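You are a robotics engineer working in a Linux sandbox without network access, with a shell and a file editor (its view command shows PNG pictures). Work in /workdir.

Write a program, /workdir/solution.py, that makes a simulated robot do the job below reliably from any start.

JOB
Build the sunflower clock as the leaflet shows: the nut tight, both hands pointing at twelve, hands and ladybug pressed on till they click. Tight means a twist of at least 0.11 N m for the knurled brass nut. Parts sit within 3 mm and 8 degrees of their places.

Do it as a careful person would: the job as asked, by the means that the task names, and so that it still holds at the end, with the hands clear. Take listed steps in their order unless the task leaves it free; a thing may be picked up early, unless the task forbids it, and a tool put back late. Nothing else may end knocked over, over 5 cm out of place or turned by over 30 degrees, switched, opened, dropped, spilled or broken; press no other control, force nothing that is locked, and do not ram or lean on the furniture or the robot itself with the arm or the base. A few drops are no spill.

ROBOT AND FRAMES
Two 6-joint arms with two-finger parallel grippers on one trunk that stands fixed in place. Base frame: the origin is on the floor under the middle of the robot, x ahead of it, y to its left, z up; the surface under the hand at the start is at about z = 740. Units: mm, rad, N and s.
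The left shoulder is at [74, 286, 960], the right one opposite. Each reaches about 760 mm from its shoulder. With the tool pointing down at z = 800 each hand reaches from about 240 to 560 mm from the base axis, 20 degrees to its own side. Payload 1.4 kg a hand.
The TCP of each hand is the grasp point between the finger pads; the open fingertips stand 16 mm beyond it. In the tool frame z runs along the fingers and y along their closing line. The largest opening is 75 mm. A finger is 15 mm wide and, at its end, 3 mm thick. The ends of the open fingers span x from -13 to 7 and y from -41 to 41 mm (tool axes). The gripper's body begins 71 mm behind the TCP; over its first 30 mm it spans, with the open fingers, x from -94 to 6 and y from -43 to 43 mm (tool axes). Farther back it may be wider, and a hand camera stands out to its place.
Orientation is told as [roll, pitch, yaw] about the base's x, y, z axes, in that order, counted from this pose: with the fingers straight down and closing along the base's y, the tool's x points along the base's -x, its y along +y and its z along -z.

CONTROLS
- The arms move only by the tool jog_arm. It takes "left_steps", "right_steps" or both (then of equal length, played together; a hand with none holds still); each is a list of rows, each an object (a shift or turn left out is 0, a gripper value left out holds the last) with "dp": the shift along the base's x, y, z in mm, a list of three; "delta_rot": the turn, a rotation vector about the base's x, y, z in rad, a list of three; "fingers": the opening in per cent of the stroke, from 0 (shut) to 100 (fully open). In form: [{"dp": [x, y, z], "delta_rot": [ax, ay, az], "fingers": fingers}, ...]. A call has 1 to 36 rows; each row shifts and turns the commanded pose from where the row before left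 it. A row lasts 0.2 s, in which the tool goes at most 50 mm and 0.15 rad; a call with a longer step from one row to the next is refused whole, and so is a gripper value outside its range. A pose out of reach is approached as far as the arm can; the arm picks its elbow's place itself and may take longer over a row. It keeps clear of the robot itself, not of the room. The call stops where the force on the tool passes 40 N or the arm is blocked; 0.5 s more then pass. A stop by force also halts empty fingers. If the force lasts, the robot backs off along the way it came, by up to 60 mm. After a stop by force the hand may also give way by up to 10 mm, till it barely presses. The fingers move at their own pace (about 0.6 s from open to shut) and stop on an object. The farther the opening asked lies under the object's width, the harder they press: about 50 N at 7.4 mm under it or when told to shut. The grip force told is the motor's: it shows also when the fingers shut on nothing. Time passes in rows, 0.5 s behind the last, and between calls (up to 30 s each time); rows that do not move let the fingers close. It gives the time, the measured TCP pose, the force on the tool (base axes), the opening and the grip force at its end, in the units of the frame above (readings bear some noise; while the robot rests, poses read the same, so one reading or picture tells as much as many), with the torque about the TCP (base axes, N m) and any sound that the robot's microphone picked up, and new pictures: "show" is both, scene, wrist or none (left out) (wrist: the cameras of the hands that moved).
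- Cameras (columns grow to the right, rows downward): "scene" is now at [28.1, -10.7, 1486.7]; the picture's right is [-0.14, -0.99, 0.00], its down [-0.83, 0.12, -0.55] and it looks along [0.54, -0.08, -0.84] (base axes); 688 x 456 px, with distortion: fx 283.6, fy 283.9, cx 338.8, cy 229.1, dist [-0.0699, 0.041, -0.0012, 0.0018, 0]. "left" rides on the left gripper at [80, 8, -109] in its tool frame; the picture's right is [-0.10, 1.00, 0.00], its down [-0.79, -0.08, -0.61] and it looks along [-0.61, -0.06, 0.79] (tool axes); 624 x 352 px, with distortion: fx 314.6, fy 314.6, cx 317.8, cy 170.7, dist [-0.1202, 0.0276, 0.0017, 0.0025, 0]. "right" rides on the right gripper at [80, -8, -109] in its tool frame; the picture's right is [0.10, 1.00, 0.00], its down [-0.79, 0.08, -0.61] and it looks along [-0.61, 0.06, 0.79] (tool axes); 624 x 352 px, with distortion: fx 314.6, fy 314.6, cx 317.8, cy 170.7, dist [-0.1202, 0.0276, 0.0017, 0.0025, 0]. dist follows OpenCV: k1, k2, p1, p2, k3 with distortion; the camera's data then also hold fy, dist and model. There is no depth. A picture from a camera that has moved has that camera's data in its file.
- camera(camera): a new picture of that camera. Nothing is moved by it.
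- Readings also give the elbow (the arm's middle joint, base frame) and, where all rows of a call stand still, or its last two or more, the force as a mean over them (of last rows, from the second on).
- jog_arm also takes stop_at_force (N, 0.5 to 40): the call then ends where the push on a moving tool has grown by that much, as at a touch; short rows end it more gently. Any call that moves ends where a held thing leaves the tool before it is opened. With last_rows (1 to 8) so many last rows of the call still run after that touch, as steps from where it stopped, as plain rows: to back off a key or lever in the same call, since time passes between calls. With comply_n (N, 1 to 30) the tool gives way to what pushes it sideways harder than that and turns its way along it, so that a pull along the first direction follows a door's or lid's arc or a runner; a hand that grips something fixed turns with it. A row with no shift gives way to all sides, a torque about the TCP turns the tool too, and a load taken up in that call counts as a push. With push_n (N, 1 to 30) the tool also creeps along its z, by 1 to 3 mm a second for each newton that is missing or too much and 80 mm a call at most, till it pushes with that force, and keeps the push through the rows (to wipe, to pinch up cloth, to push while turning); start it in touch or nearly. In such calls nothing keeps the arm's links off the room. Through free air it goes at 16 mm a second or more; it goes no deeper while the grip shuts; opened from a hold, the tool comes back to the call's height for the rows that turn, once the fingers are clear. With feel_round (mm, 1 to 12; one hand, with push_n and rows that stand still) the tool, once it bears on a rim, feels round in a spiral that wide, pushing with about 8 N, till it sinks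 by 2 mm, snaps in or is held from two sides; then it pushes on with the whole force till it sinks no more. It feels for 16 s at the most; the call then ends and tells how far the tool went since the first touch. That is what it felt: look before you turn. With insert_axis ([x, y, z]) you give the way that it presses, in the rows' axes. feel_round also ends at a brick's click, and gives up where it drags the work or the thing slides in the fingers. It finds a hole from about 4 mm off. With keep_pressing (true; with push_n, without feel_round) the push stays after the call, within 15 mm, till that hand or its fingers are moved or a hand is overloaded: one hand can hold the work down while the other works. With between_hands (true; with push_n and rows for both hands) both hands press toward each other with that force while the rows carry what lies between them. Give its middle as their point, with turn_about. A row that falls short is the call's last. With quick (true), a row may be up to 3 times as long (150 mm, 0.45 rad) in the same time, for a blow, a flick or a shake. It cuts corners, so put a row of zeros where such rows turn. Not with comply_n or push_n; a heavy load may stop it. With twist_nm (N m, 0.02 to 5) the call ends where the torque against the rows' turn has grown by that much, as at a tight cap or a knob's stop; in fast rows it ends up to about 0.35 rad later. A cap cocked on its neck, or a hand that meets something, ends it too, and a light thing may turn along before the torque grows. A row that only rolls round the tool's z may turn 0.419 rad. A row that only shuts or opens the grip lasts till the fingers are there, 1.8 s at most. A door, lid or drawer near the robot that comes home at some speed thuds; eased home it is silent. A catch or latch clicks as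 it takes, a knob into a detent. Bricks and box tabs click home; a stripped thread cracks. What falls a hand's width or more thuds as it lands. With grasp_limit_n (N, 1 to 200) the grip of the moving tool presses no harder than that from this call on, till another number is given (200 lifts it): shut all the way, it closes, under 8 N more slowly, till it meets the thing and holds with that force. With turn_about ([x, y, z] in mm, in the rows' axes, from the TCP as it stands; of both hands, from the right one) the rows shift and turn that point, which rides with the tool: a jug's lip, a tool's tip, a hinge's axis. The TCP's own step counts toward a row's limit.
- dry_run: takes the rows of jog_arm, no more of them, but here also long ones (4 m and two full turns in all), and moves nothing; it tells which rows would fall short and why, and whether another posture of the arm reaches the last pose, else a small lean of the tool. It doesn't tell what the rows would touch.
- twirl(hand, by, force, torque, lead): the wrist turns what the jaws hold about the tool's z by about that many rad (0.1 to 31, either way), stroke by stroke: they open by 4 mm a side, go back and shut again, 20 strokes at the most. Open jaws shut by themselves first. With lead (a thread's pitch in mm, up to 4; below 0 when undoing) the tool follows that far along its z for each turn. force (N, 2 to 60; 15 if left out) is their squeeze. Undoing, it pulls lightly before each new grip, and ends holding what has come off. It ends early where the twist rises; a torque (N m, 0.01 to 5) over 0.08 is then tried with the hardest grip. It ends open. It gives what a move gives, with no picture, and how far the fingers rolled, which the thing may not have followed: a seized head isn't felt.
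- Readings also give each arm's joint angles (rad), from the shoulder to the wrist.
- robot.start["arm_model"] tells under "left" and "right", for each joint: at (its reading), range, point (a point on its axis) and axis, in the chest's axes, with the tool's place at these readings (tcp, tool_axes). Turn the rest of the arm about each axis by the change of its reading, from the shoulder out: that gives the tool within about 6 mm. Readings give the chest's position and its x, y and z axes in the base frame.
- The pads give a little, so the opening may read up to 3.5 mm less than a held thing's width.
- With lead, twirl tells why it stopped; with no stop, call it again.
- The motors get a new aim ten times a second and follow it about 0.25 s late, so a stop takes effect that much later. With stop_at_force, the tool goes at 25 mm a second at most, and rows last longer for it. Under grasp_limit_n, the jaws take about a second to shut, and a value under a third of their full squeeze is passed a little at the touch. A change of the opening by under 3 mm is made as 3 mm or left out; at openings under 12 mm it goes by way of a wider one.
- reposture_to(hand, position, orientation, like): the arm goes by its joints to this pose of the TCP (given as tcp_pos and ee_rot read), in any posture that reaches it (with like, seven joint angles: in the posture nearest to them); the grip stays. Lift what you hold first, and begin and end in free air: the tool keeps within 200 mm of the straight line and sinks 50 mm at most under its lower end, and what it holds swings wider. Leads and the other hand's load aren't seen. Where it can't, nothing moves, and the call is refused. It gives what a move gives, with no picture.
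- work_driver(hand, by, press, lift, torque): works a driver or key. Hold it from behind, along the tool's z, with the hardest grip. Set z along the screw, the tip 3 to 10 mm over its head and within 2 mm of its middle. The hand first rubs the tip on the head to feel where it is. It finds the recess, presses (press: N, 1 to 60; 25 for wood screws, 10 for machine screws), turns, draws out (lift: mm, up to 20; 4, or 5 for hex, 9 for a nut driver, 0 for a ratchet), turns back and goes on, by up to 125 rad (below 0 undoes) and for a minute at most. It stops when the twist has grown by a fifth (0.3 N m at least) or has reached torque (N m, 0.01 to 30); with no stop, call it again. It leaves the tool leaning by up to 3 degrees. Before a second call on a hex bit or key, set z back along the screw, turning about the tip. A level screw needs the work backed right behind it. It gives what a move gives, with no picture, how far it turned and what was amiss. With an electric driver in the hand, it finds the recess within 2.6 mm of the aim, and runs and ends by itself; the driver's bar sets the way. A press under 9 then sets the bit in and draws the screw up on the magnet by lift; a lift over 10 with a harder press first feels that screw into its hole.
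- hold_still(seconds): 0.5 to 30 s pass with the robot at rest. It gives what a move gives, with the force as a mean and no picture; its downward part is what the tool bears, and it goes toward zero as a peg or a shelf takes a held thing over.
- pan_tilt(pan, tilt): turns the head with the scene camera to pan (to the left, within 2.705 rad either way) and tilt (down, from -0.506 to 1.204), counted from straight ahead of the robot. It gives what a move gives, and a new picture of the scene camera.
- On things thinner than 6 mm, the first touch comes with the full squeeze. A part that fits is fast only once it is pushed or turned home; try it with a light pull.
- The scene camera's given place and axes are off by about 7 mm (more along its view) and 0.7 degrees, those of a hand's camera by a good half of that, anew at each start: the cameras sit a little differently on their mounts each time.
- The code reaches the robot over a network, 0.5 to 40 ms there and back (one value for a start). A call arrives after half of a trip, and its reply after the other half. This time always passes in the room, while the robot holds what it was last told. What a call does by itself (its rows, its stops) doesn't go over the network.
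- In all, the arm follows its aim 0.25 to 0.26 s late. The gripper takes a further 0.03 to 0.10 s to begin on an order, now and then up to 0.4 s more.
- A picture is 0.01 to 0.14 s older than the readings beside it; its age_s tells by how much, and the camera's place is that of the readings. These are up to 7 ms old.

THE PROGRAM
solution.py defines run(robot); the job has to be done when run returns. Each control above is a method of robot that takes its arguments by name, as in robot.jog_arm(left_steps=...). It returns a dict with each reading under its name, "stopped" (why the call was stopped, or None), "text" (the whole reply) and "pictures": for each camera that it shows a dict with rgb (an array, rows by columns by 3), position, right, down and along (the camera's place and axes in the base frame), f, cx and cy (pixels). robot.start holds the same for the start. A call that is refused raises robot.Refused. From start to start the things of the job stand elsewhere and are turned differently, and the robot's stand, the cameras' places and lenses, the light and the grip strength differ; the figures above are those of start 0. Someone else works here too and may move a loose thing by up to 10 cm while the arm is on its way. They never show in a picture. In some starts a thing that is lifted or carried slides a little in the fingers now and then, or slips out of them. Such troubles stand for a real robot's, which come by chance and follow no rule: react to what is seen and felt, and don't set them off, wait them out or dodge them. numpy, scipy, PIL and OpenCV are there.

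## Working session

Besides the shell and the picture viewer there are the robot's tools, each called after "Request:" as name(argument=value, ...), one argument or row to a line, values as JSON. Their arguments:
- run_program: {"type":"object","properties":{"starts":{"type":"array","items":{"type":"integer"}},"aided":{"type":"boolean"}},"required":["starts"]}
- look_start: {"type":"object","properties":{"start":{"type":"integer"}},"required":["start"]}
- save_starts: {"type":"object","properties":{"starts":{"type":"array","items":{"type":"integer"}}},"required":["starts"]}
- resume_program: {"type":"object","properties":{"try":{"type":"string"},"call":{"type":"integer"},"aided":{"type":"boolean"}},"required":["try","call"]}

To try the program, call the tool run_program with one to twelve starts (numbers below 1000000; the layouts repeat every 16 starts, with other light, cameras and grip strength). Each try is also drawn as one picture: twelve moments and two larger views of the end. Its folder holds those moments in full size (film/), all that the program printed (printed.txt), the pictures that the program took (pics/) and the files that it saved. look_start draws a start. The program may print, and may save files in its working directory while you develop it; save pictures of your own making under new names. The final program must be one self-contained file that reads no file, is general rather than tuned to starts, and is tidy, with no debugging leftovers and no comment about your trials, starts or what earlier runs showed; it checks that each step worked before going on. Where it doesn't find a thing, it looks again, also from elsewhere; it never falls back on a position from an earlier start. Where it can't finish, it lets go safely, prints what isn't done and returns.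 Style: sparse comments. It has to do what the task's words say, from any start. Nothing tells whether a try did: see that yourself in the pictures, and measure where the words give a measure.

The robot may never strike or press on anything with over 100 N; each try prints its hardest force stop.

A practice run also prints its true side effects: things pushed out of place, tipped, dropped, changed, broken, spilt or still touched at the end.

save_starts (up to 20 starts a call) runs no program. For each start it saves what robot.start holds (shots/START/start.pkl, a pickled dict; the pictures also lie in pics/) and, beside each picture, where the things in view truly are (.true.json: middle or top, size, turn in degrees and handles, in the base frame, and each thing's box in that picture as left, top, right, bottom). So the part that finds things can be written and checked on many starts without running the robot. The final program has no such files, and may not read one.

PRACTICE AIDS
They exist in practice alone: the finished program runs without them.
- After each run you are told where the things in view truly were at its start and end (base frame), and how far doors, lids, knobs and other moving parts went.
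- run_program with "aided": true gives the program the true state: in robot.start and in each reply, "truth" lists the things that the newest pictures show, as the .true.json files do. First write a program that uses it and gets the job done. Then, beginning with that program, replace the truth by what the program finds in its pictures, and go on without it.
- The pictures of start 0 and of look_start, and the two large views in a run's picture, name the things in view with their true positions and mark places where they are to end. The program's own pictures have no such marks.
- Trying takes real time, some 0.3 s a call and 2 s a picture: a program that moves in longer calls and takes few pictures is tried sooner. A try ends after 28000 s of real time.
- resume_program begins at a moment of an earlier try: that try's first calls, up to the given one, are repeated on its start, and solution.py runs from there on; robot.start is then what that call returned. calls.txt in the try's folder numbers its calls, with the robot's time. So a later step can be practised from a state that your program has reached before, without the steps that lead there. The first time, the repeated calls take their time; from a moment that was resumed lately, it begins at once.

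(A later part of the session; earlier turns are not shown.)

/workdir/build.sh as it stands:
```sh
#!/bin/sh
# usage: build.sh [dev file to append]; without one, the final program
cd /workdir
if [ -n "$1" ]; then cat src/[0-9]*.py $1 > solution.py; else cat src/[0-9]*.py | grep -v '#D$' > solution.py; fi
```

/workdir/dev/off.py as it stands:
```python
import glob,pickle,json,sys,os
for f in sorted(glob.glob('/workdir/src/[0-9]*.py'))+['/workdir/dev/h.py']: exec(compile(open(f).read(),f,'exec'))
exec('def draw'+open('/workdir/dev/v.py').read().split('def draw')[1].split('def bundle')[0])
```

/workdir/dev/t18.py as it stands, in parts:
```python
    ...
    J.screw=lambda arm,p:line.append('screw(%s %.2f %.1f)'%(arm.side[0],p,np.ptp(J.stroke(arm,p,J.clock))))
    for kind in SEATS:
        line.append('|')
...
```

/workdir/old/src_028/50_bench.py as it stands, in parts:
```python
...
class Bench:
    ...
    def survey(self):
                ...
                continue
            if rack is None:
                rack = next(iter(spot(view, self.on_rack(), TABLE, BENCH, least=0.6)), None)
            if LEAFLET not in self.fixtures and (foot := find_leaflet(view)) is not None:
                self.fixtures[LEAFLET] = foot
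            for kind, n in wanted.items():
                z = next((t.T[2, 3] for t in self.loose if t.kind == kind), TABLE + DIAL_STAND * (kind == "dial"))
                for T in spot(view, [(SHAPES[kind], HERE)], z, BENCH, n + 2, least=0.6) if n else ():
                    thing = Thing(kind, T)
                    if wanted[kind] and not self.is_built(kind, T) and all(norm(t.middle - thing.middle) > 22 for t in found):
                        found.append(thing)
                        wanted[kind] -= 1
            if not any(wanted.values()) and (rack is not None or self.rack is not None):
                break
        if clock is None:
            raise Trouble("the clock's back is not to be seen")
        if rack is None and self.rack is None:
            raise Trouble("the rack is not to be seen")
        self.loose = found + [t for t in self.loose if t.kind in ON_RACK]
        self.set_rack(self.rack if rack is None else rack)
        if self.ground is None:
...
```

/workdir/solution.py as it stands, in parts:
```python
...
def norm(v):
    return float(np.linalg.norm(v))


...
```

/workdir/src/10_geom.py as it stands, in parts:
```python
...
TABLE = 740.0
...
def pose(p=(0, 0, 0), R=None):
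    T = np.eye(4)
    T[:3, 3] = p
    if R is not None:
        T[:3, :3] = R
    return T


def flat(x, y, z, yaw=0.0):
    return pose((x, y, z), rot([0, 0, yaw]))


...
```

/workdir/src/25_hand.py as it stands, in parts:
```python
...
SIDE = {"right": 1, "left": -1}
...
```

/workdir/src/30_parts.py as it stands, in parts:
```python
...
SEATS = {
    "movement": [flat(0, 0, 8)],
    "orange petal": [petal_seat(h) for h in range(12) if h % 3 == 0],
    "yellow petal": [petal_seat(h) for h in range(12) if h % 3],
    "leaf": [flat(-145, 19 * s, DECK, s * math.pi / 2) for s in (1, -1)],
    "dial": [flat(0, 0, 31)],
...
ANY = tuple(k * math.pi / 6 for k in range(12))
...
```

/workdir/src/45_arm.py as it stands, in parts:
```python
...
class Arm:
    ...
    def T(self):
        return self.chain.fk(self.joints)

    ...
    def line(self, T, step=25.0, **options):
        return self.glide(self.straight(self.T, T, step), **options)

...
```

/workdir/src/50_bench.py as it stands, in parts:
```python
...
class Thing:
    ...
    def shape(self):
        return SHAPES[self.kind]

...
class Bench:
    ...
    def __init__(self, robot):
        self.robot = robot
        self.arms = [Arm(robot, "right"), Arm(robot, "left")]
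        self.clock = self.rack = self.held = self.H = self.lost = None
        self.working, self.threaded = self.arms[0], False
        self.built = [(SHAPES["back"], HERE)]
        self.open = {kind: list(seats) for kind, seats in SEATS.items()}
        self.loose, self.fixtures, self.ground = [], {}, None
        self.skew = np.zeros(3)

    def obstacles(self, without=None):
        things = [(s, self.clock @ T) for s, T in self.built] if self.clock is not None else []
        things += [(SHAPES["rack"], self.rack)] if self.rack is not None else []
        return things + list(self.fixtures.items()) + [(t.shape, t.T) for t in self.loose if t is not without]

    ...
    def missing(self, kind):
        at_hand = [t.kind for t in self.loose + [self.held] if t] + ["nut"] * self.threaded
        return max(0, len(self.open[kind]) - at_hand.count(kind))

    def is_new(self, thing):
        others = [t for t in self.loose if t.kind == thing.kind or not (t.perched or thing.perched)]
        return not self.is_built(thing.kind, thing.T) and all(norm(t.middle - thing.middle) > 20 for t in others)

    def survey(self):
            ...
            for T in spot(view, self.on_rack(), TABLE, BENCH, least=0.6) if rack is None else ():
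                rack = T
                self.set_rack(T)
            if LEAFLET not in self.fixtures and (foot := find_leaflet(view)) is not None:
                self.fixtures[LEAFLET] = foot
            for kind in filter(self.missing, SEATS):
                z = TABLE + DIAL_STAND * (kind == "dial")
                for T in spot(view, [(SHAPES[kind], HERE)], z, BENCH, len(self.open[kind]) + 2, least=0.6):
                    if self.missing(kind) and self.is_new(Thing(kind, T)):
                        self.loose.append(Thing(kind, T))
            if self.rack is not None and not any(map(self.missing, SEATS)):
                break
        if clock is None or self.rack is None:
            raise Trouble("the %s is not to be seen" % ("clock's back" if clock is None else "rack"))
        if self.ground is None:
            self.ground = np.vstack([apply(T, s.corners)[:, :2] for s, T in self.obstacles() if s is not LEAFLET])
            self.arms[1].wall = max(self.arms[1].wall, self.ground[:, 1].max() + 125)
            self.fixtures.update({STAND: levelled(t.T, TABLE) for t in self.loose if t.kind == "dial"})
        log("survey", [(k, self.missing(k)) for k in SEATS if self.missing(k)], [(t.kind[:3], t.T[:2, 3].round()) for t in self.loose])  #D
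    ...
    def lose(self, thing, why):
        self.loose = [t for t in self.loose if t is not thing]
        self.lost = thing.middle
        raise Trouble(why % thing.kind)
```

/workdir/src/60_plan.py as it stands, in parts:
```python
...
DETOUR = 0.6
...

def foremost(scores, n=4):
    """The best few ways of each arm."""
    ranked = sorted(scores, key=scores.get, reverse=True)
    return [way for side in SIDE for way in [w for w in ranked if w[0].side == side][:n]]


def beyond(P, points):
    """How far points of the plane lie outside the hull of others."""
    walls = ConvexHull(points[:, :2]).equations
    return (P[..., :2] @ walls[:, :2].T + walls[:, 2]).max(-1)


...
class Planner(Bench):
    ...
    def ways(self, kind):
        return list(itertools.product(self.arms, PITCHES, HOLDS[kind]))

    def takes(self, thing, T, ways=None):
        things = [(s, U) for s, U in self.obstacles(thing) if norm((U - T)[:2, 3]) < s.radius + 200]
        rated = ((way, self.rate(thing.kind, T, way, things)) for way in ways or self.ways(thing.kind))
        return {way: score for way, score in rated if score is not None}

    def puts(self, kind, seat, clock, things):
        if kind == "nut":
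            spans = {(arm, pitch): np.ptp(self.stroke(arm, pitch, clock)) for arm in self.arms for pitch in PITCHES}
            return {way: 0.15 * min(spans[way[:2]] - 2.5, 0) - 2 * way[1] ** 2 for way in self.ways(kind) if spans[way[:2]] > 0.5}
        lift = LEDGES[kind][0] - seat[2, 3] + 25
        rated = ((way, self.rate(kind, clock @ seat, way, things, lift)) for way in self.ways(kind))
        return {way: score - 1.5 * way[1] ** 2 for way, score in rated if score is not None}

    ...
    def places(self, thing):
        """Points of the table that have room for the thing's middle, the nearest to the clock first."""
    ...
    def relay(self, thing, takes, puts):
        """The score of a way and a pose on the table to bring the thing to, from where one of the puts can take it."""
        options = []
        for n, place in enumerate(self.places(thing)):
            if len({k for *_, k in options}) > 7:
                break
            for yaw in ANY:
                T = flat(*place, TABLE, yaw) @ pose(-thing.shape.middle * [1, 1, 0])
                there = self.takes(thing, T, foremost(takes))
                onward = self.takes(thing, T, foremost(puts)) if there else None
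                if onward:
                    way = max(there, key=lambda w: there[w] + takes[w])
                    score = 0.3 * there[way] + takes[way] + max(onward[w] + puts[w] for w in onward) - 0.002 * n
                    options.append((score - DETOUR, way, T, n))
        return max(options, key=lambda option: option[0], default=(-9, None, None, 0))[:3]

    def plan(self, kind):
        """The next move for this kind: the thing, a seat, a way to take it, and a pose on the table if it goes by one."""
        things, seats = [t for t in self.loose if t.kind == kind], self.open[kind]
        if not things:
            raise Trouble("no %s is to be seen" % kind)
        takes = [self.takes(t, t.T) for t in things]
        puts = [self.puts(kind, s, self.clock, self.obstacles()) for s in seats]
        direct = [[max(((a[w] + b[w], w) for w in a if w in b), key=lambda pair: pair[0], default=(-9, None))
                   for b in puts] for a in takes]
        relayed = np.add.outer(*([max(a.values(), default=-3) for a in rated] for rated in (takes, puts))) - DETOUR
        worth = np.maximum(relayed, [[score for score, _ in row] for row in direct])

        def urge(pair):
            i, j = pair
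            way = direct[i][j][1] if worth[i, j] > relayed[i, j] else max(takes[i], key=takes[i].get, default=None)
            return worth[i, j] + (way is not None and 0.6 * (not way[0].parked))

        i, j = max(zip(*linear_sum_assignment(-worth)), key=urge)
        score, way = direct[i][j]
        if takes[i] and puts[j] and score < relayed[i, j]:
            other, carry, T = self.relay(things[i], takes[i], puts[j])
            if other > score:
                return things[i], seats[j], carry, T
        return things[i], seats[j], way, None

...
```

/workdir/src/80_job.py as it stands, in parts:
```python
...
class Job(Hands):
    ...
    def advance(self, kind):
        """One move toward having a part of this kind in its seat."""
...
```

```bash
cd /workdir && sed 's/^    for kind in SEATS:$/    for kind in list(SEATS)[:4]:/' dev/t18.py > dev/t28.py && cat >> dev/t28.py <<'E'
    t=[t for t in J.loose if t.kind=='dial'][0];print(t.T[:3,3],J.clock[:3,3],J.ground.min(0),J.ground.max(0));J.advance('dial');print(line[-1],t.T[:3,3])
    tk=J.takes(t,t.T);pu=J.puts('dial',SEATS['dial'][0],J.clock,J.obstacles())
    print({(w[0].side,w[1],round(w[2],2)):round(s,2) for w,s in tk.items()})
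    print([(w[0].side,w[1],round(w[2],2),round(pu[w],2)) for w in foremost(pu)])
    print(len(J.places(t)),J.places(t)[:10]);print(J.relay(t,tk,pu)[::2],[(x.kind,x.T[:2,3].round()) for x in J.loose])
E
python dev/t28.py 15
```

```text
15 r=516 h=1: | R5 | R l2 R l6 R-2 SLIDE(-80,0,-52) DRAG(681,64) l6 R | R R5 L4 L4 l R r8 R2 l R l R2 | R - 6s
[ 747. -462.  764.] [ 473.5 -149.2  740. ] [ 346.6 -595.8] [825.2 378.3]
DRAG(706,32) [ 719.4 -445.8  764. ]
{('right', -0.85, 0.0): np.float64(-0.49), ('right', -0.85, 0.52): np.float64(-0.45)}
[('right', 0.0, 0.0, 0.0), ('right', 0.0, 0.52, 0.0), ('right', 0.0, 1.05, 0.0), ('right', 0.0, 1.57, 0.0), ('left', -0.63, 0.0, -0.86), ('left', -0.63, 0.52, np.float64(-0.9)), ('left', -0.75, 0.0, -1.2), ('left', -0.75, 0.52, -1.2)]
112 [array([450.,  80.]), array([470.,  80.]), array([490.,  80.]), array([450., 100.]), array([510.,  80.]), array([470., 100.]), array([550.,  60.]), array([490., 100.]), array([530.,  80.]), array([450.,  60.])]
(np.float64(-2.3031382162522793), array([[  1.,   0.,   0., 450.],
       [  0.,   1.,   0.,  80.],
       [  0.,   0.,   1., 740.],
       [  0.,   0.,   0.,   1.]])) [('dial', array([ 719., -446.])), ('ladybug', array([ 478., -396.])), ('nut', array([ 427., -493.])), ('hour hand', array([ 469., -505.])), ('minute hand', array([ 510., -515.]))]
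```

```bash
cd /workdir && cat > dev/ed.py <<'E'
def sub(f,a,b):
    f='/workdir/src/'+f if not f.startswith('dev') else '/workdir/'+f
    s=open(f).read();assert s.count(a)==1,(f,a,s.count(a));open(f,'w').write(s.replace(a,b))
def cut(f,a,b,new):
    f='/workdir/src/'+f;s=open(f).read();i=s.index(a);j=s.index(b,i) if b else len(s);open(f,'w').write(s[:i]+new+s[j:])
E
python - <<'E'
exec(open('/workdir/dev/ed.py').read())
cut('60_plan.py','def foremost','def beyond','''def foremost(scores):
    """The better ways of each arm."""
    ranked = [sorted((w for w in scores if w[0].side == side), key=scores.get, reverse=True) for side in SIDE]
    return [way for ways in ranked for n, way in enumerate(ways[:24]) if n < 4 or scores[way] > scores[ways[0]] - 0.35]


''')
cut('60_plan.py','        options = []\n        for n, place','    def plan(','''        options, ideal = [], 1.3 * max(takes.values()) + max(puts.values())
        for n, place in enumerate(self.places(thing)[:150]):
            if len({k for *_, k in options}) > 5 and max(options, key=lambda option: option[0])[0] > ideal - 0.01 * n:
                break
            for yaw in ANY:
                T = flat(*place, TABLE, yaw) @ pose(-thing.shape.middle * [1, 1, 0])
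                there = self.takes(thing, T, foremost(takes))
                onward = self.takes(thing, T, foremost(puts)) if there else None
                if onward:
                    way = max(there, key=lambda w: there[w] + takes[w])
                    score = 0.3 * there[way] + takes[way] + max(onward[w] + puts[w] for w in onward) - 0.002 * n
                    options.append((score, way, T, n))
        return max(options, key=lambda option: option[0], default=(-9, None, None, 0))[:3]

''')
sub('60_plan.py','if other > score:','if other - DETOUR > score:')
E
./build.sh dev/h.py && (python dev/t18.py 0 1 2 3 4 5 6 7 > /tmp/a.txt & python dev/t18.py 8 9 10 11 12 13 14 15 > /tmp/b.txt; wait; cat /tmp/a.txt /tmp/b.txt); python dev/t28.py 15
```

```text
0 r=412 h=0: | R | R R2 l l R R | R R2 R2 R2 R4 L4 l2 R2 l6 R2 | R - | R-2 | R screw(r 0.00 4.2) | R | R | - 6s
1 r=383 h=0: | R2 | R R2 R2 r6 R | R R R2 R-2 r6 R L4 L4 l R | R - | R-2 | R screw(r 0.00 4.2) | R | R | r2 R 5s
2 r=447 h=0: | R | R2 L2 L2 l5 R | R R R4 L2 L L4 l R2 r6 R | R - | R4 | R screw(r 0.00 4.2) | R | R | - 3s
3 r=404 h=1: | R | R R2 R4 l4 R | R2 R2 R-2 L4 L-2 l R l6 R2 l6 R2 | R - | R-2 | R screw(r 0.00 4.2) | R | R | r R 7s
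4 r=445 h=2: | R | R R4 L L | L L L L L L-2 L5 - | R R | R | R screw(r 0.00 4.2) | R | R | R4 3s
5 r=478 h=1: | R | R L L R5 | L L L L L-2 L-2 l2 R L6 | R - | R | R2 screw(r -0.20 4.0) | R | R | r6 L 4s
6 r=480 h=-9: | r4 R2 | R4 L L2 l8 R | R4 L2 L2 L-2 SLIDE(-60,-20,-52) r6 R r8 R l6 R4 l8 R4 | R - | R5 | R screw(r 0.00 4.2) | R | R | - 8s
7 r=464 h=-17: | R | R2 L-2 l l R4 R4 | L2 L4 l R2 l-2 R2 l4 R l8 R DRAG(621,16) R6 l8 R4 | R - | R4 | R screw(r 0.00 4.2) | R | R | - 6s
8 r=523 h=0: | R | l R L4 l6 R SLIDE(-60,-80,-52) DRAG(693,48) r8 R | L4 L4 l l2 R R l R l R2 l5 R2 DRAG(632,48) r5 R4 | R - | R6 | R screw(r 0.00 4.2) | R | R | r5 R 9s
9 r=512 h=163: | R2 | SLIDE(-100,-60,-23) R L2 l2 R l R2 | L2 L-2 L l4 R2 l5 R DRAG(688,64) l6 R DRAG(654,64) l6 R - | R R2 | r8 R | R screw(r 0.00 4.2) | R | R | R5 10s
10 r=492 h=0: | r8 R | R L4 L4 SLIDE(-60,-60,23) r8 R2 | R-2 L2 L4 L4 l R l R l2 R l6 R2 | R - | r6 R | R screw(r 0.00 4.2) | R | R | r5 R 6s
11 r=538 h=0: | R-2 | R SLIDE(-100,-80,-52) R5 l4 R l6 R | R2 R-2 L4 L4 l4 R l4 R l5 R2 DRAG(688,64) l6 R2 | R4 - | R5 | R screw(r 0.00 4.2) | R | R | DRAG(652,64) R5 4s
12 r=536 h=85: | R4 | R L L2 SLIDE(-100,-80,0) l5 R2 | R R2 L L L L-2 l R L4 | R - | R-2 | R screw(r 0.00 4.2) | R | R | - 5s
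13 r=458 h=-1: | R | l R l4 R L5 l R4 | R2 L4 L4 l R r6 R l2 R4 L5 l6 R4 | R - | R4 | R screw(r 0.00 4.2) | R | R2 | R 9s
14 r=474 h=0: | R | R R R4 l6 R4 | R R L4 L4 l5 R r6 R4 l l R4 R4 | R - | R5 | R screw(r -0.20 4.0) | R2 | R2 | - 4s
15 r=516 h=1: | R5 | R l2 R l6 R-2 SLIDE(-80,0,-52) DRAG(681,64) l6 R | R R5 L4 L4 l R r8 R2 l R l R2 | R - | DRAG(706,32) r8 R | R screw(r 0.00 4.2) | R | R | R 6s
15 r=516 h=1: | R5 | R l2 R l6 R-2 SLIDE(-80,0,-52) DRAG(681,64) l6 R | R R5 L4 L4 l R r8 R2 l R l R2 | R - 7s
[ 747. -462.  764.] [ 473.5 -149.2  740. ] [ 346.6 -595.8] [825.2 378.3]
DRAG(706,32) [ 719.4 -445.8  764. ]
{('right', -0.85, 0.0): np.float64(-0.49), ('right', -0.85, 0.52): np.float64(-0.45)}
[('right', 0.0, 0.0, 0.0), ('right', 0.0, 0.52, 0.0), ('right', 0.0, 1.05, 0.0), ('right', 0.0, 1.57, 0.0), ('right', 0.0, 2.09, 0.0), ('right', 0.0, 2.62, 0.0), ('right', 0.0, 3.14, 0.0), ('right', 0.0, 5.76, 0.0), ('right', -0.2, 0.0, -0.1), ('right', -0.2, 0.52, -0.1), ('right', -0.2, 1.05, -0.1), ('right', -0.2, 1.57, -0.1), ('right', -0.2, 2.09, -0.1), ('right', -0.2, 2.62, -0.1), ('right', -0.2, 3.14, -0.1), ('right', -0.2, 5.76, -0.1), ('right', 0.25, 0.0, -0.15), ('right', 0.25, 2.62, -0.15), ('right', 0.25, 3.14, -0.15), ('right', 0.25, 5.76, -0.15), ('right', -0.35, 0.0, -0.28), ('right', -0.35, 0.52, -0.28), ('right', -0.35, 1.05, -0.28), ('right', -0.35, 1.57, -0.28), ('left', -0.63, 0.0, -0.86), ('left', -0.63, 0.52, np.float64(-0.9)), ('left', -0.75, 0.0, -1.2), ('left', -0.75, 0.52, -1.2), ('left', -0.75, 5.76, -1.2)]
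112 [array([450.,  80.]), array([470.,  80.]), array([490.,  80.]), array([450., 100.]), array([510.,  80.]), array([470., 100.]), array([550.,  60.]), array([490., 100.]), array([530.,  80.]), array([450.,  60.])]
(np.float64(-0.6608082410642352), array([[   0.5,   -0.9,    0. ,  590. ],
       [   0.9,    0.5,    0. , -340. ],
       [   0. ,    0. ,    1. ,  740. ],
       [   0. ,    0. ,    0. ,    1. ]])) [('dial', array([ 719., -446.])), ('ladybug', array([ 478., -396.])), ('nut', array([ 427., -493.])), ('hour hand', array([ 469., -505.])), ('minute hand', array([ 510., -515.]))]
```

```bash
cd /workdir && python - <<'E'
exec(open('/workdir/dev/ed.py').read())
sub('50_bench.py','''        self.loose, self.fixtures, self.ground = [], {}, None
''','''        self.loose, self.doubted, self.fixtures, self.ground = [], [], {}, None
''')
sub('50_bench.py','''                    if self.missing(kind) and self.is_new(Thing(kind, T)):
                        self.loose.append(Thing(kind, T))
''','''                    thing = Thing(kind, T)
                    doubts = sum(t.kind == kind and norm(t.middle - thing.middle) < 20 for t in self.doubted)
                    if self.missing(kind) and self.is_new(thing) and doubts < 2:
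                        self.loose.append(thing)
''')
sub('50_bench.py','''        self.lost = thing.middle
        raise''','''        self.doubted.append(thing)
        self.lost = thing.middle
        raise''')
E
rm -f dev/limit.txt; ./build.sh dev/h.py; python -c "import ast;ast.parse(open('solution.py').read())"
```

```text
(no output)
```

Request:
run_program(
  starts=[24,31],
  aided=true,
)

```text
start 24: the program ran to its end; ended at 1265 s after 566 calls; force stops 0; side effects: none; picture: runs/031_start24/film.png
truly, at the start (base frame, mm): green clock back middle [485.0, -79.0, 758.0], turned -90.0 degrees; black clock movement middle [531.0, -255.0, 772.0], turned -69.0 degrees; orange petal middle [612.0, 78.0, 747.0], turned 117.0 degrees; yellow petal middle [526.0, 129.0, 747.0], turned -135.0 degrees; yellow petal middle [361.0, 390.0, 747.0], turned -135.0 degrees; orange petal middle [497.0, 334.0, 747.0], turned 16.0 degrees; yellow petal middle [638.0, 210.0, 747.0], turned 151.0 degrees; yellow petal middle [535.0, 398.0, 747.0], turned -168.0 degrees; orange petal middle [422.0, 146.0, 747.0], turned -17.0 degrees; yellow petal middle [499.0, 217.0, 747.0], turned 85.0 degrees; yellow petal middle [349.0, 199.0, 747.0], turned -97.0 degrees; orange petal middle [695.0, -23.0, 747.0], turned 88.0 degrees; yellow petal middle [449.0, 427.0, 747.0], turned -117.0 degrees; yellow petal middle [675.0, -154.0, 747.0], turned -52.0 degrees; brown clock dial middle [675.0, -415.0, 771.0], turned -80.0 degrees; green leaf middle [375.0, -266.0, 747.0], turned -25.0 degrees
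truly, at the end (base frame, mm): green clock back middle [466.0, -147.0, 758.0], turned -7.0 degrees; black clock movement middle [472.0, -98.0, 780.0], turned -5.0 degrees; orange petal middle [383.0, -88.0, 763.0], turned 174.0 degrees; yellow petal middle [436.0, -16.0, 763.0], turned 114.0 degrees; yellow petal middle [418.0, -169.0, 763.0], turned -127.0 degrees; orange petal middle [560.0, -109.0, 763.0], turned -10.0 degrees; yellow petal middle [554.0, -63.0, 763.0], turned 22.0 degrees; yellow petal middle [384.0, -132.0, 761.0], turned -169.0 degrees; orange petal middle [460.0, -186.0, 763.0], turned -101.0 degrees; yellow petal middle [400.0, -45.0, 763.0], turned 145.0 degrees; yellow petal middle [508.0, -180.0, 763.0], turned -67.0 degrees; orange petal middle [482.0, -9.0, 763.0], turned 83.0 degrees; yellow petal middle [543.0, -152.0, 763.0], turned -38.0 degrees; yellow petal middle [525.0, -26.0, 763.0], turned 54.0 degrees; brown clock dial middle [452.0, 139.0, 748.0], turned -89.0 degrees; green leaf middle [413.0, -237.0, 762.0], turned 173.0 degrees
Not done: dial, nut, hour hand, minute hand, ladybug (the clock isn't where it was).
real 2416 s, 566 calls

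start 31: the program ran to its end; ended at 287 s after 107 calls; force stops 0; side effects: none; picture: runs/031_start31/film.png
truly, at the start (base frame, mm): green clock back middle [505.0, -150.0, 758.0], turned -89.0 degrees; black clock movement middle [620.0, -298.0, 772.0], turned -130.0 degrees; orange petal middle [634.0, 219.0, 747.0], turned -136.0 degrees; yellow petal middle [377.0, 43.0, 747.0], turned -41.0 degrees; yellow petal middle [407.0, 350.0, 747.0], turned -39.0 degrees; orange petal middle [463.0, 7.0, 747.0], turned -66.0 degrees; yellow petal middle [383.0, 157.0, 747.0], turned 3.0 degrees; yellow petal middle [402.0, 247.0, 747.0], turned -82.0 degrees; orange petal middle [708.0, 89.0, 747.0], turned -40.0 degrees; yellow petal middle [607.0, 55.0, 747.0], turned 34.0 degrees; yellow petal middle [533.0, 242.0, 747.0], turned 94.0 degrees; orange petal middle [556.0, 144.0, 747.0], turned 105.0 degrees; yellow petal middle [514.0, 361.0, 747.0], turned -163.0 degrees; yellow petal middle [466.0, 134.0, 747.0], turned -124.0 degrees; brown clock dial middle [747.0, -462.0, 771.0], turned -119.0 degrees; green leaf middle [391.0, -318.0, 747.0], turned -71.0 degrees
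truly, at the end (base frame, mm): green clock back middle [504.0, -150.0, 758.0], turned -89.0 degrees; black clock movement middle [553.0, -150.0, 780.0], turned -89.0 degrees; orange petal middle [634.0, 219.0, 747.0], turned -136.0 degrees; yellow petal middle [377.0, 43.0, 747.0], turned -41.0 degrees; yellow petal middle [407.0, 350.0, 747.0], turned -39.0 degrees; orange petal middle [554.0, -239.0, 763.0], turned -89.0 degrees; yellow petal middle [383.0, 157.0, 747.0], turned 3.0 degrees; yellow petal middle [402.0, 247.0, 747.0], turned -82.0 degrees; orange petal middle [708.0, 89.0, 747.0], turned -40.0 degrees; yellow petal middle [607.0, 55.0, 747.0], turned 34.0 degrees; yellow petal middle [533.0, 242.0, 747.0], turned 94.0 degrees; orange petal middle [556.0, 144.0, 747.0], turned 105.0 degrees; yellow petal middle [514.0, 361.0, 747.0], turned -163.0 degrees; yellow petal middle [466.0, 134.0, 747.0], turned -124.0 degrees; brown clock dial middle [747.0, -462.0, 771.0], turned -119.0 degrees; green leaf middle [391.0, -318.0, 747.0], turned -71.0 degrees
Not done: orange petal, yellow petal, leaf, dial, nut, hour hand, minute hand, ladybug (the left hand's camera doesn't find the clock).
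real 742 s, 107 calls
```

```bash
cd /workdir && cat dev/lg.sh; grep -E 'PLAN|TROUBLE|SLIDE|DRAW|SLID|HUNT|landed|seated|moved|drawn|purchase|survey|edge' runs/031_start24/log.txt | cut -c1-190 | head -150
```

```text
#!/bin/sh
# lg.sh folder first last [pattern]
awk -v a=${2:-0} -v b=${3:-9999} '{n=substr($1,2)+0} n>=a&&n<=b' /workdir/runs/$1*/log.txt | grep -E "${4:-.}" | cut -c1-${W:-170} | sed 's/  */ /g'
[3] edge 622.0
[5] survey [] [('nut', array([ 391., -375.])), ('hou', array([ 429., -353.])), ('min', array([ 466., -332.])), ('mov', array([ 535., -250.])), ('ora', array([411., 156.])), ('ora', array([48
[8] PLAN movement [ 518.5 -254.2] ('right', 0.0, 4.71) seat [0. 0.] via None
[19]   landed None [ 0.5 -0.   5.1] [-0.5 -1.3  0.1 -0.1  0.4 -0.2] [1.3, -0.1, 2.8] 
[23]   seated 0.78 74 [-0.4 -0.3 -0.  -0.1  0.1 -0.1]
[23] PLAN orange petal [394.  151.3] ('left', 0.0, 0) seat [  0. -68.] via [391.6  70.6]
[27] PLAN orange petal [394.  151.3] ('left', 0.0, 0) seat [  0. -68.] via [391.6  90.6]
[35] PLAN orange petal [469.  331.3] ('left', -0.5, 0) seat [  0. -68.] via [ 379.4 -181.6]
[43] PLAN orange petal [392.9  92.4] ('right', 0.0, 3.14) seat [-68.  -0.] via None
[55]   landed None [-1.   0.1  7.2] [-1.2  0.2 -2.2  0.3 -0.5 -0. ] [-2.0, -1.5, 2.3] 
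[59]   seated 0.99 84 [-0.4 -0.5  0.5 -0.  -0.2 -0.2]
[59] PLAN orange petal [ 381.1 -184.8] ('right', 0.0, 3.14) seat [  0. -68.] via None
[69]   landed None [-0.8  0.   6. ] [-1.1  0.3 -0.2  0.   0.1 -0.1] [3.3, 1.5, 4.2] 
[73]   seated 0.95 81 [-0.7  0.5  0.4 -0.1 -0.1  0.2]
[73] PLAN orange petal [616.5  61.3] ('left', -0.5, 3.14) seat [-0. 68.] via None
[86]   landed None [-0.5 -0.2  8.3] [-0.7  1.5 -1.7  1.8  0.3 -0. ] [3.0, -0.6, 5.8] 
[90]   seated 0.91 54 [-0.4 -0.1  0.7  0.1  0.8 -0.3]
[90] PLAN orange petal [684.9 -35.4] None seat [68.  0.] via None
[90] DRAW left [-57.2  28.7   0. ] -5.00 -0.46
[93]   purchase 0.0 [ 2.7 -0.4  4.5]
[94]   drawn [-60.2  29.1  -8.4] [-57.2  28.7   0. ] [2.5, -2.3, -2.6]
[97] TROUBLE the orange petal isn't where it was
[102] survey [] [('nut', array([ 371., -375.])), ('hou', array([ 409., -353.])), ('min', array([ 446., -332.])), ('ora', array([678., -37.])), ('yel', array([363., 413.])), ('yel', array([34
[102] PLAN orange petal [678.1 -36.9] None seat [68.  0.] via None
[102] DRAW left [-57.   29.1   0. ] -5.00 -0.46
[104] TROUBLE the left arm was stopped: left hand out of reach, approached as far as the arm can
[109] survey [] [('nut', array([ 371., -375.])), ('hou', array([ 409., -353.])), ('min', array([ 446., -332.])), ('ora', array([678., -37.])), ('yel', array([363., 413.])), ('yel', array([34
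[109] PLAN orange petal [678.1 -36.9] None seat [68.  0.] via None
[109] DRAW left [-57.   29.1   0. ] -5.00 -0.46
[112]   purchase 0.0 [ 4.4 -5.1  7.4]
[113]   drawn [-56.7  28.   -9.5] [-57.   29.1   0. ] [3.9, -3.4, -2.6]
[116] TROUBLE the orange petal isn't where it was
[121] survey [] [('nut', array([ 371., -375.])), ('hou', array([ 409., -353.])), ('min', array([ 446., -332.])), ('ora', array([673., -37.])), ('yel', array([363., 413.])), ('yel', array([34
[121] PLAN orange petal [673.1 -36.9] None seat [68.  0.] via None
[121] DRAW left [-42.7  21.9   0. ] -5.00 -0.46
[123] TROUBLE the left arm was stopped: left hand out of reach, approached as far as the arm can
[128] survey [] [('nut', array([ 371., -375.])), ('hou', array([ 409., -353.])), ('min', array([ 446., -332.])), ('ora', array([673., -37.])), ('yel', array([363., 413.])), ('yel', array([34
[128] PLAN orange petal [673.1 -36.9] None seat [68.  0.] via None
[128] DRAW left [-42.7  21.9   0. ] -5.00 -0.46
[131]   purchase 0.0 [ 1.1 -4.9  6.1]
[132]   drawn [-35.7  17.2  -4.1] [-42.7  21.9   0. ] [4.0, -2.4, -0.7]
[135] TROUBLE the orange petal isn't where it was
[140] survey [] [('nut', array([ 371., -375.])), ('hou', array([ 409., -353.])), ('min', array([ 446., -332.])), ('ora', array([673., -34.])), ('yel', array([363., 413.])), ('yel', array([34
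[140] PLAN orange petal [673.1 -34.4] None seat [68.  0.] via None
[140] DRAW left [-57.1  29.    0. ] -5.00 -0.44
[143]   purchase 0.0 [ 0.  -2.3  4.5]
[144]   drawn [-49.6  26.7  -7.1] [-57.1  29.    0. ] [1.6, -2.0, -0.3]
[147] TROUBLE the orange petal isn't where it was
[152] survey [] [('nut', array([ 371., -375.])), ('hou', array([ 409., -353.])), ('min', array([ 446., -332.])), ('ora', array([673., -32.])), ('yel', array([363., 413.])), ('yel', array([34
[152] PLAN orange petal [673.1 -31.9] None seat [68.  0.] via None
[152] DRAW left [-23.2  42.    0. ] -5.00 -0.49
[156]   purchase 0.0 [ 0.9 -4.3  5.5]
[157]   drawn [-19.8  36.2   2.7] [-23.2  42.    0. ] [5.8, -2.5, -1.8]
[160] TROUBLE the orange petal isn't where it was
[165] survey [] [('nut', array([ 371., -375.])), ('hou', array([ 409., -353.])), ('min', array([ 446., -332.])), ('ora', array([661., -12.])), ('yel', array([363., 413.])), ('yel', array([34
[165] PLAN orange petal [660.6 -11.9] ('left', -0.85, -1.57) seat [68.  0.] via [388.8  80. ]
[171]    SLID 3.4 px
[174] PLAN orange petal [394.2  77.5] ('right', -0.63, 0) seat [68.  0.] via None
[185]   landed None [-0.5 -0.6  6.5] [-1.3 -1.  -0.1 -0.7 -0.3  0.1] [-4.9, -1.7, 3.6] 
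[189]   seated 0.49 25 [ 0.3 -0.1 -0.1 -0.1  2.8  0.7]
[189] PLAN yellow petal [363.1 413.1] ('left', -0.2, 3.14) seat [-58.9  34. ] via None
[201]   landed 11.0 [ 2.  -0.9  9.4] [ 2.7 -0.8  6.9  0.2  0.2  0.3] [-2.3, 2.3, 5.5] 
[211]   landed None [-0.7  0.3  5.5] [-0.3  0.2 -2.2  0.1 -0.6  0.3] [-3.0, 2.4, 3.5] 
[215]   seated 0.94 72 [-0.6  0.3  0.4 -0.2  1.3 -0. ]
[215] PLAN yellow petal [545.6 410.6] ('left', -0.2, 3.14) seat [-34.   58.9] via None
[227]   landed None [2.1 1.2 8.6] [ 3.1  1.4  2.7  0.7 -0.5  0.1] [-0.9, -0.4, 5.8] 
[231]   seated 0.72 56 [ 0.  -0.7  0.   0.4  1.2 -1.1]
[231] PLAN yellow petal [356.4 225.3] ('left', 0.0, 3.14) seat [-58.9 -34. ] via [420.6  61.6]
[235] TROUBLE the fingers don't get down to their place
[240] survey [] [('nut', array([ 363., -375.])), ('hou', array([ 401., -353.])), ('min', array([ 438., -332.])), ('yel', array([336., 223.])), ('yel', array([443., 453.])), ('yel', array([52
[240] PLAN yellow petal [443.1 453.1] ('left', 0.0, 3.14) seat [-34.  -58.9] via [420.6  61.6]
[249] PLAN yellow petal [418.5  57.2] ('right', 0.0, 3.14) seat [-34.  -58.9] via None
[264]   landed None [-1.4  0.9  8.1] [-1.5  0.2 -1.6  0.1  0.4  0.1] [-0.2, -0.1, 6.3] 
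[268]   seated 0.95 81 [-1.  -0.   0.4  0.2  0.   0.6]
[268] PLAN yellow petal [335.6 223.1] ('left', 0.0, 3.14) seat [-58.9 -34. ] via [420.6  41.6]
[277] PLAN yellow petal [427.7  34.7] ('right', 0.0, 3.14) seat [-58.9 -34. ] via None
[289]   landed None [-1.   0.   8.4] [-1.2  0.  -1.  -0.5 -0.1  0.2] [1.0, 0.7, 5.3] 
[293]   seated 0.75 64 [-0.5 -0.2  0.1  0.1 -0.2  0.1]
[293] PLAN yellow petal [ 640.6 -136.9] ('right', -0.63, 1.57) seat [ 58.9 -34. ] via None
[303]   landed None [-0.9 -0.6  0.9] [-1.3 -0.1  0.6 -0.6  0.9 -0.2] [0.7, -0.5, 6.0] 
[307]   seated 0.99 88 [-0.8  2.3  2.   0.4  6.  -0.4]
[307] PLAN yellow petal [475.6 200.6] ('left', -0.5, -1.57) seat [34.  58.9] via None
[312] TROUBLE the fingers don't get down to their place
[317] survey [] [('nut', array([ 367., -375.])), ('hou', array([ 405., -353.])), ('min', array([ 442., -332.])), ('yel', array([531., 148.])), ('yel', array([483., 198.])), ('yel', array([60
[317] PLAN yellow petal [483.1 198.1] ('left', -0.5, -1.57) seat [34.  58.9] via None
[321] TROUBLE the fingers don't get down to their place
[326] survey [] [('nut', array([ 367., -375.])), ('hou', array([ 405., -353.])), ('min', array([ 442., -332.])), ('yel', array([531., 148.])), ('yel', array([483., 198.])), ('yel', array([60
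[326] PLAN yellow petal [483.1 198.1] ('left', -0.5, -1.57) seat [34.  58.9] via None
[330] TROUBLE the fingers don't get down to their place
[335] survey [] [('nut', array([ 367., -375.])), ('hou', array([ 405., -353.])), ('min', array([ 442., -332.])), ('yel', array([531., 148.])), ('yel', array([483., 198.])), ('yel', array([60
[335] PLAN yellow petal [483.1 198.1] ('left', -0.5, -1.57) seat [34.  58.9] via None
[350]   landed None [0.4 1.5 9.8] [-0.5  2.4 -1.3  0.1 -0.  -0.1] [4.3, -2.9, 2.8] 
[354]   seated 0.96 86 [ 0.3 -0.2  0.3 -0.3  3.2  0.9]
[354] PLAN yellow petal [641.  206.7] ('left', -0.5, 3.14) seat [ 34.  -58.9] via [420.6  61.6]
[363] PLAN yellow petal [423.4  61. ] ('right', 0.25, 3.14) seat [ 34.  -58.9] via None
[374]   landed 11.0 [0.  0.3 9.5] [ 0.4  0.7  6.4  0.3 -0.1 -0. ] [0.1, 1.9, 5.5] 
[384]   landed 11.0 [-0.6 -2.   8.7] [-1.1 -2.2  8.1  0.5 -0.5  0.2] [-0.3, -0.1, 6.3] 
[386]    SLID 2.3 px
[395]   landed None [-0.6  2.1  9.6] [-1.2  0.6  1.   0.1  0.7 -0. ] [-2.2, 0.3, 6.8] 
[399]   seated 0.97 90 [-0.9  0.4  0.5  0.2 -1.   0.3]
[399] PLAN yellow petal [538.7 143.5] ('left', 0.0, 0) seat [58.9 34. ] via [388.8  60. ]
[408] PLAN yellow petal [388.4  60.1] ('right', -0.63, 0) seat [58.9 34. ] via None
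[421]   landed 11.0 [0.8 0.7 9.6] [ 0.5  0.5  8.  -1.1 -0.4  0.1] [1.5, 0.6, 5.5] 
[423]    SLID 2.1 px
[427]   landed None [-1.2  0.3  4.6] [-1.3  0.3  1.7 -1.3  3.   0.2] [0.5, 0.8, 7.2] 
[431]   seated 0.85 43 [ 0.9 -0.3  0.5  0.1  2.1  0. ]
[431] PLAN leaf [ 439.3 -203.2] ('right', 0.0, 3.14) seat [-145.  -19.] via None
[443]   landed None [-1.4  1.1  9.2] [-1.5 -0.2 -1.3 -0.5  0.4 -0.3] [-1.8, -0.4, 3.7] 
[447]   seated 0.67 56 [-0.9  0.1 -0.2  0.1  1.3  0. ]
[447] PLAN leaf [ 345.4 -257.3] ('right', 0.0, 0) seat [-145.   19.] via None
[458]   landed None [0.6 0.5 8.6] [ 0.7  0.4 -1.4  0.5 -1.1 -0.2] [0.7, 2.6, 4.4] 
[462]   seated 0.79 67 [ 0.3  0.3  0.  -0.2  6.9 -0.2]
[462] PLAN dial [ 655.8 -410.2] ('right', -0.63, 0.0) seat [0. 0.] via [ 550. -300.]
[462] SLIDE [-60.2 -19.7  -1.3  -0.3   0.9  85.9]
[470] TROUBLE the clock isn't where it was
[475] survey [] [('nut', array([ 371., -375.])), ('hou', array([ 409., -353.])), ('min', array([ 446., -332.])), ('dia', array([ 660., -406.])), ('lad', array([ 586., -198.]))]
[475] PLAN dial [ 659.8 -406.2] ('right', -0.63, 0.0) seat [0. 0.] via None
[480] TROUBLE the clock isn't where it was
[484] survey [] [('nut', array([ 371., -375.])), ('hou', array([ 409., -353.])), ('min', array([ 446., -332.])), ('lad', array([ 586., -198.]))]
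[488] PLAN dial [449.8 142.4] ('right', -0.5, 0.52) seat [0. 0.] via None
[493] TROUBLE the clock isn't where it was
[497] survey [] [('nut', array([ 371., -375.])), ('hou', array([ 409., -353.])), ('min', array([ 446., -332.])), ('lad', array([ 586., -198.]))]
[501] PLAN dial [446.3 141.1] ('right', -0.5, 0.52) seat [0. 0.] via None
[506] TROUBLE the clock isn't where it was
[510] survey [] [('nut', array([ 371., -375.])), ('hou', array([ 409., -353.])), ('min', array([ 446., -332.])), ('lad', array([ 586., -198.]))]
[514] PLAN dial [446.  140.5] ('right', -0.5, 0.52) seat [0. 0.] via None
[519] TROUBLE the clock isn't where it was
[523] survey [] [('nut', array([ 371., -375.])), ('hou', array([ 409., -353.])), ('min', array([ 446., -332.])), ('lad', array([ 586., -198.]))]
[527] PLAN dial [445.8 142.5] ('right', -0.5, 0.52) seat [0. 0.] via None
[532] TROUBLE the clock isn't where it was
[536] survey [] [('nut', array([ 371., -375.])), ('hou', array([ 409., -353.])), ('min', array([ 446., -332.])), ('lad', array([ 586., -198.]))]
[540] PLAN dial [448.1 140.9] ('right', -0.5, 0.52) seat [0. 0.] via None
[546] TROUBLE the clock isn't where it was
[550] survey [] [('nut', array([ 371., -375.])), ('hou', array([ 409., -353.])), ('min', array([ 446., -332.])), ('lad', array([ 586., -198.]))]
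[554] PLAN dial [449.5 142.4] ('right', -0.5, 0.52) seat [0. 0.] via None
[559] TROUBLE the clock isn't where it was
```

```bash
cd /workdir && grep -E 'PLAN|TROUBLE|SLIDE|DRAW|SLID|HUNT|landed|seated|moved|drawn|purchase|survey|edge|cal|clock' runs/031_start31/log.txt | cut -c1-190 | sed -n '1,12p;28,60p'
```

```text
[3] edge 534.0
[5] survey [] [('nut', array([ 437., -505.])), ('hou', array([ 481., -505.])), ('min', array([ 523., -505.])), ('mov', array([ 623., -290.])), ('ora', array([453.,  33.])), ('ora', array([56
[6]    clock 0.90 502 [ 0.4 -6.9  0.8 -1.2 -2.2 -2.2]
[6]  cal [ 0.4 -6.9  0.8 -1.2 -2.2 -2.2] [    -1.6      1.2      1.8     25.7    -29.       9.1 -10652.1  -2056.4    -46.5]
[7]    clock 0.92 410 [ 1.5 -0.1  1.7  0.5 -1.2 -0.1]
[7]  cal [ 1.5 -0.1  1.7  0.5 -1.2 -0.1] [    -5.5     -1.2      7.5     39.3    -33.     -49.3 -15658.5  -3816.5      6.3]
[8]    clock 0.79 338 [ 0.3  0.9 -0.   0.1 -0.5 -0.1]
[8]  cal [ 0.3  0.9 -0.   0.1 -0.5 -0.1] [    -7.1     -1.8      8.3     41.9    -34.9    -64.4 -16435.3  -3970.3     19.4]
[8] PLAN movement [ 606.2 -293.9] ('right', 0.25, 4.71) seat [0. 0.] via None
[9] PLAN movement [ 610.  -296.1] ('right', -0.35, 0.0) seat [0. 0.] via None
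[15]    clock 0.92 195 [ 0.1 -0.4  0.2  0.2 -0.1 -0. ]
[16]    clock 0.89 225 [-0.5  0.8  0.1 -0.1  0.1 -0. ]
[49]    clock 0.68 431 [ 0.6 -1.1 -0.   0.   0.1 -0.1]
[49]  cal [ 0.6 -1.1 -0.   0.   0.1 -0.1] [ -21.2  -16.    26.2   -0.   -31.1   -7.8 1051.4 -479.5   -3.8]
[49] TROUBLE the left hand's camera doesn't find the clock
[54] survey [] [('nut', array([ 417., -509.])), ('hou', array([ 461., -509.])), ('min', array([ 503., -509.])), ('ora', array([543., 126.])), ('ora', array([631., 238.])), ('ora', array([671
[54] PLAN orange petal [543.1 125.6] ('left', -0.2, 3.14) seat [-68.  -0.] via [460.6   1.6]
[55]    clock 0.67 422 [ 0.9 -1.3  0.1  0.   0.2 -0.1]
[55]  cal [ 0.9 -1.3  0.1  0.   0.2 -0.1] [ -19.3  -16.    26.6   -1.   -30.3   -3.2 1035.6 -540.    -3.1]
[55] TROUBLE the left hand's camera doesn't find the clock
[60] survey [] [('nut', array([ 417., -509.])), ('hou', array([ 461., -509.])), ('min', array([ 503., -509.])), ('ora', array([543., 126.])), ('ora', array([631., 238.])), ('ora', array([673
[60] PLAN orange petal [543.1 125.6] ('left', -0.2, 3.14) seat [-68.  -0.] via [440.6 -38.4]
[61]    clock 0.67 427 [ 0.4  0.7 -0.2  0.1  0.   0. ]
[61]  cal [ 0.4  0.7 -0.2  0.1  0.   0. ] [ -17.6  -11.4   18.5    1.9  -26.7    0.6  738.  -341.4   -2.3]
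[61] TROUBLE the left hand's camera doesn't find the clock
[66] survey [] [('nut', array([ 421., -513.])), ('hou', array([ 465., -513.])), ('min', array([ 507., -513.])), ('ora', array([543., 126.])), ('ora', array([631., 236.])), ('ora', array([673
[66] PLAN orange petal [543.1 125.6] ('left', -0.2, 3.14) seat [-68.  -0.] via [440.6 -38.4]
[67]    clock 0.69 440 [ 0.5  0.1  0.4  0.   0.  -0. ]
[67]  cal [ 0.5  0.1  0.4  0.   0.  -0. ] [ -16.7   -8.5   15.3    2.2  -25.1    2.7  596.3 -244.2   -1.9]
[67] TROUBLE the left hand's camera doesn't find the clock
[72] survey [] [('nut', array([ 421., -513.])), ('hou', array([ 465., -513.])), ('min', array([ 507., -513.])), ('ora', array([546., 126.])), ('ora', array([603., 208.])), ('ora', array([673
[72] PLAN orange petal [603.1 208.1] ('left', -0.5, 0) seat [-68.  -0.] via [430.    1.2]
[73]    clock 0.69 442 [ 0.1 -0.3 -0.1 -0.1  0.1 -0.1]
[73]  cal [ 0.1 -0.3 -0.1 -0.1  0.1 -0.1] [ -16.2   -6.7   11.4    4.8  -25.7    4.6  450.3 -122.4   -1.8]
[73] TROUBLE the left hand's camera doesn't find the clock
[78] survey [] [('nut', array([ 421., -513.])), ('hou', array([ 465., -513.])), ('min', array([ 507., -513.])), ('ora', array([546., 126.])), ('ora', array([633., 238.])), ('ora', array([673
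[78] PLAN orange petal [545.6 125.6] ('left', -0.2, 3.14) seat [-68.  -0.] via [440.6 -38.4]
[79]    clock 0.70 451 [ 0.6 -0.5 -0.9  0.1  0.1 -0.1]
[79]  cal [ 0.6 -0.5 -0.9  0.1  0.1 -0.1] [ -15.   -10.    15.1    2.1  -24.1    5.2  587.7 -288.4   -1.4]
[79] TROUBLE the left hand's camera doesn't find the clock
[84] survey [] [('nut', array([ 421., -513.])), ('hou', array([ 465., -513.])), ('min', array([ 507., -513.])), ('ora', array([546., 126.])), ('ora', array([633., 236.])), ('ora', array([676
[84] PLAN orange petal [633.1 235.6] ('left', -0.5, 3.14) seat [-68.  -0.] via [440.6 -38.4]
[85]    clock 0.68 427 [-0.5 -0.1  1.2 -0.1  0.1  0. ]
[85]  cal [-0.5 -0.1  1.2 -0.1  0.1  0. ] [ -14.2   -4.5    9.7    2.9  -24.8    8.3  363.4 -119.2   -1.1]
[85] TROUBLE the left hand's camera doesn't find the clock
```

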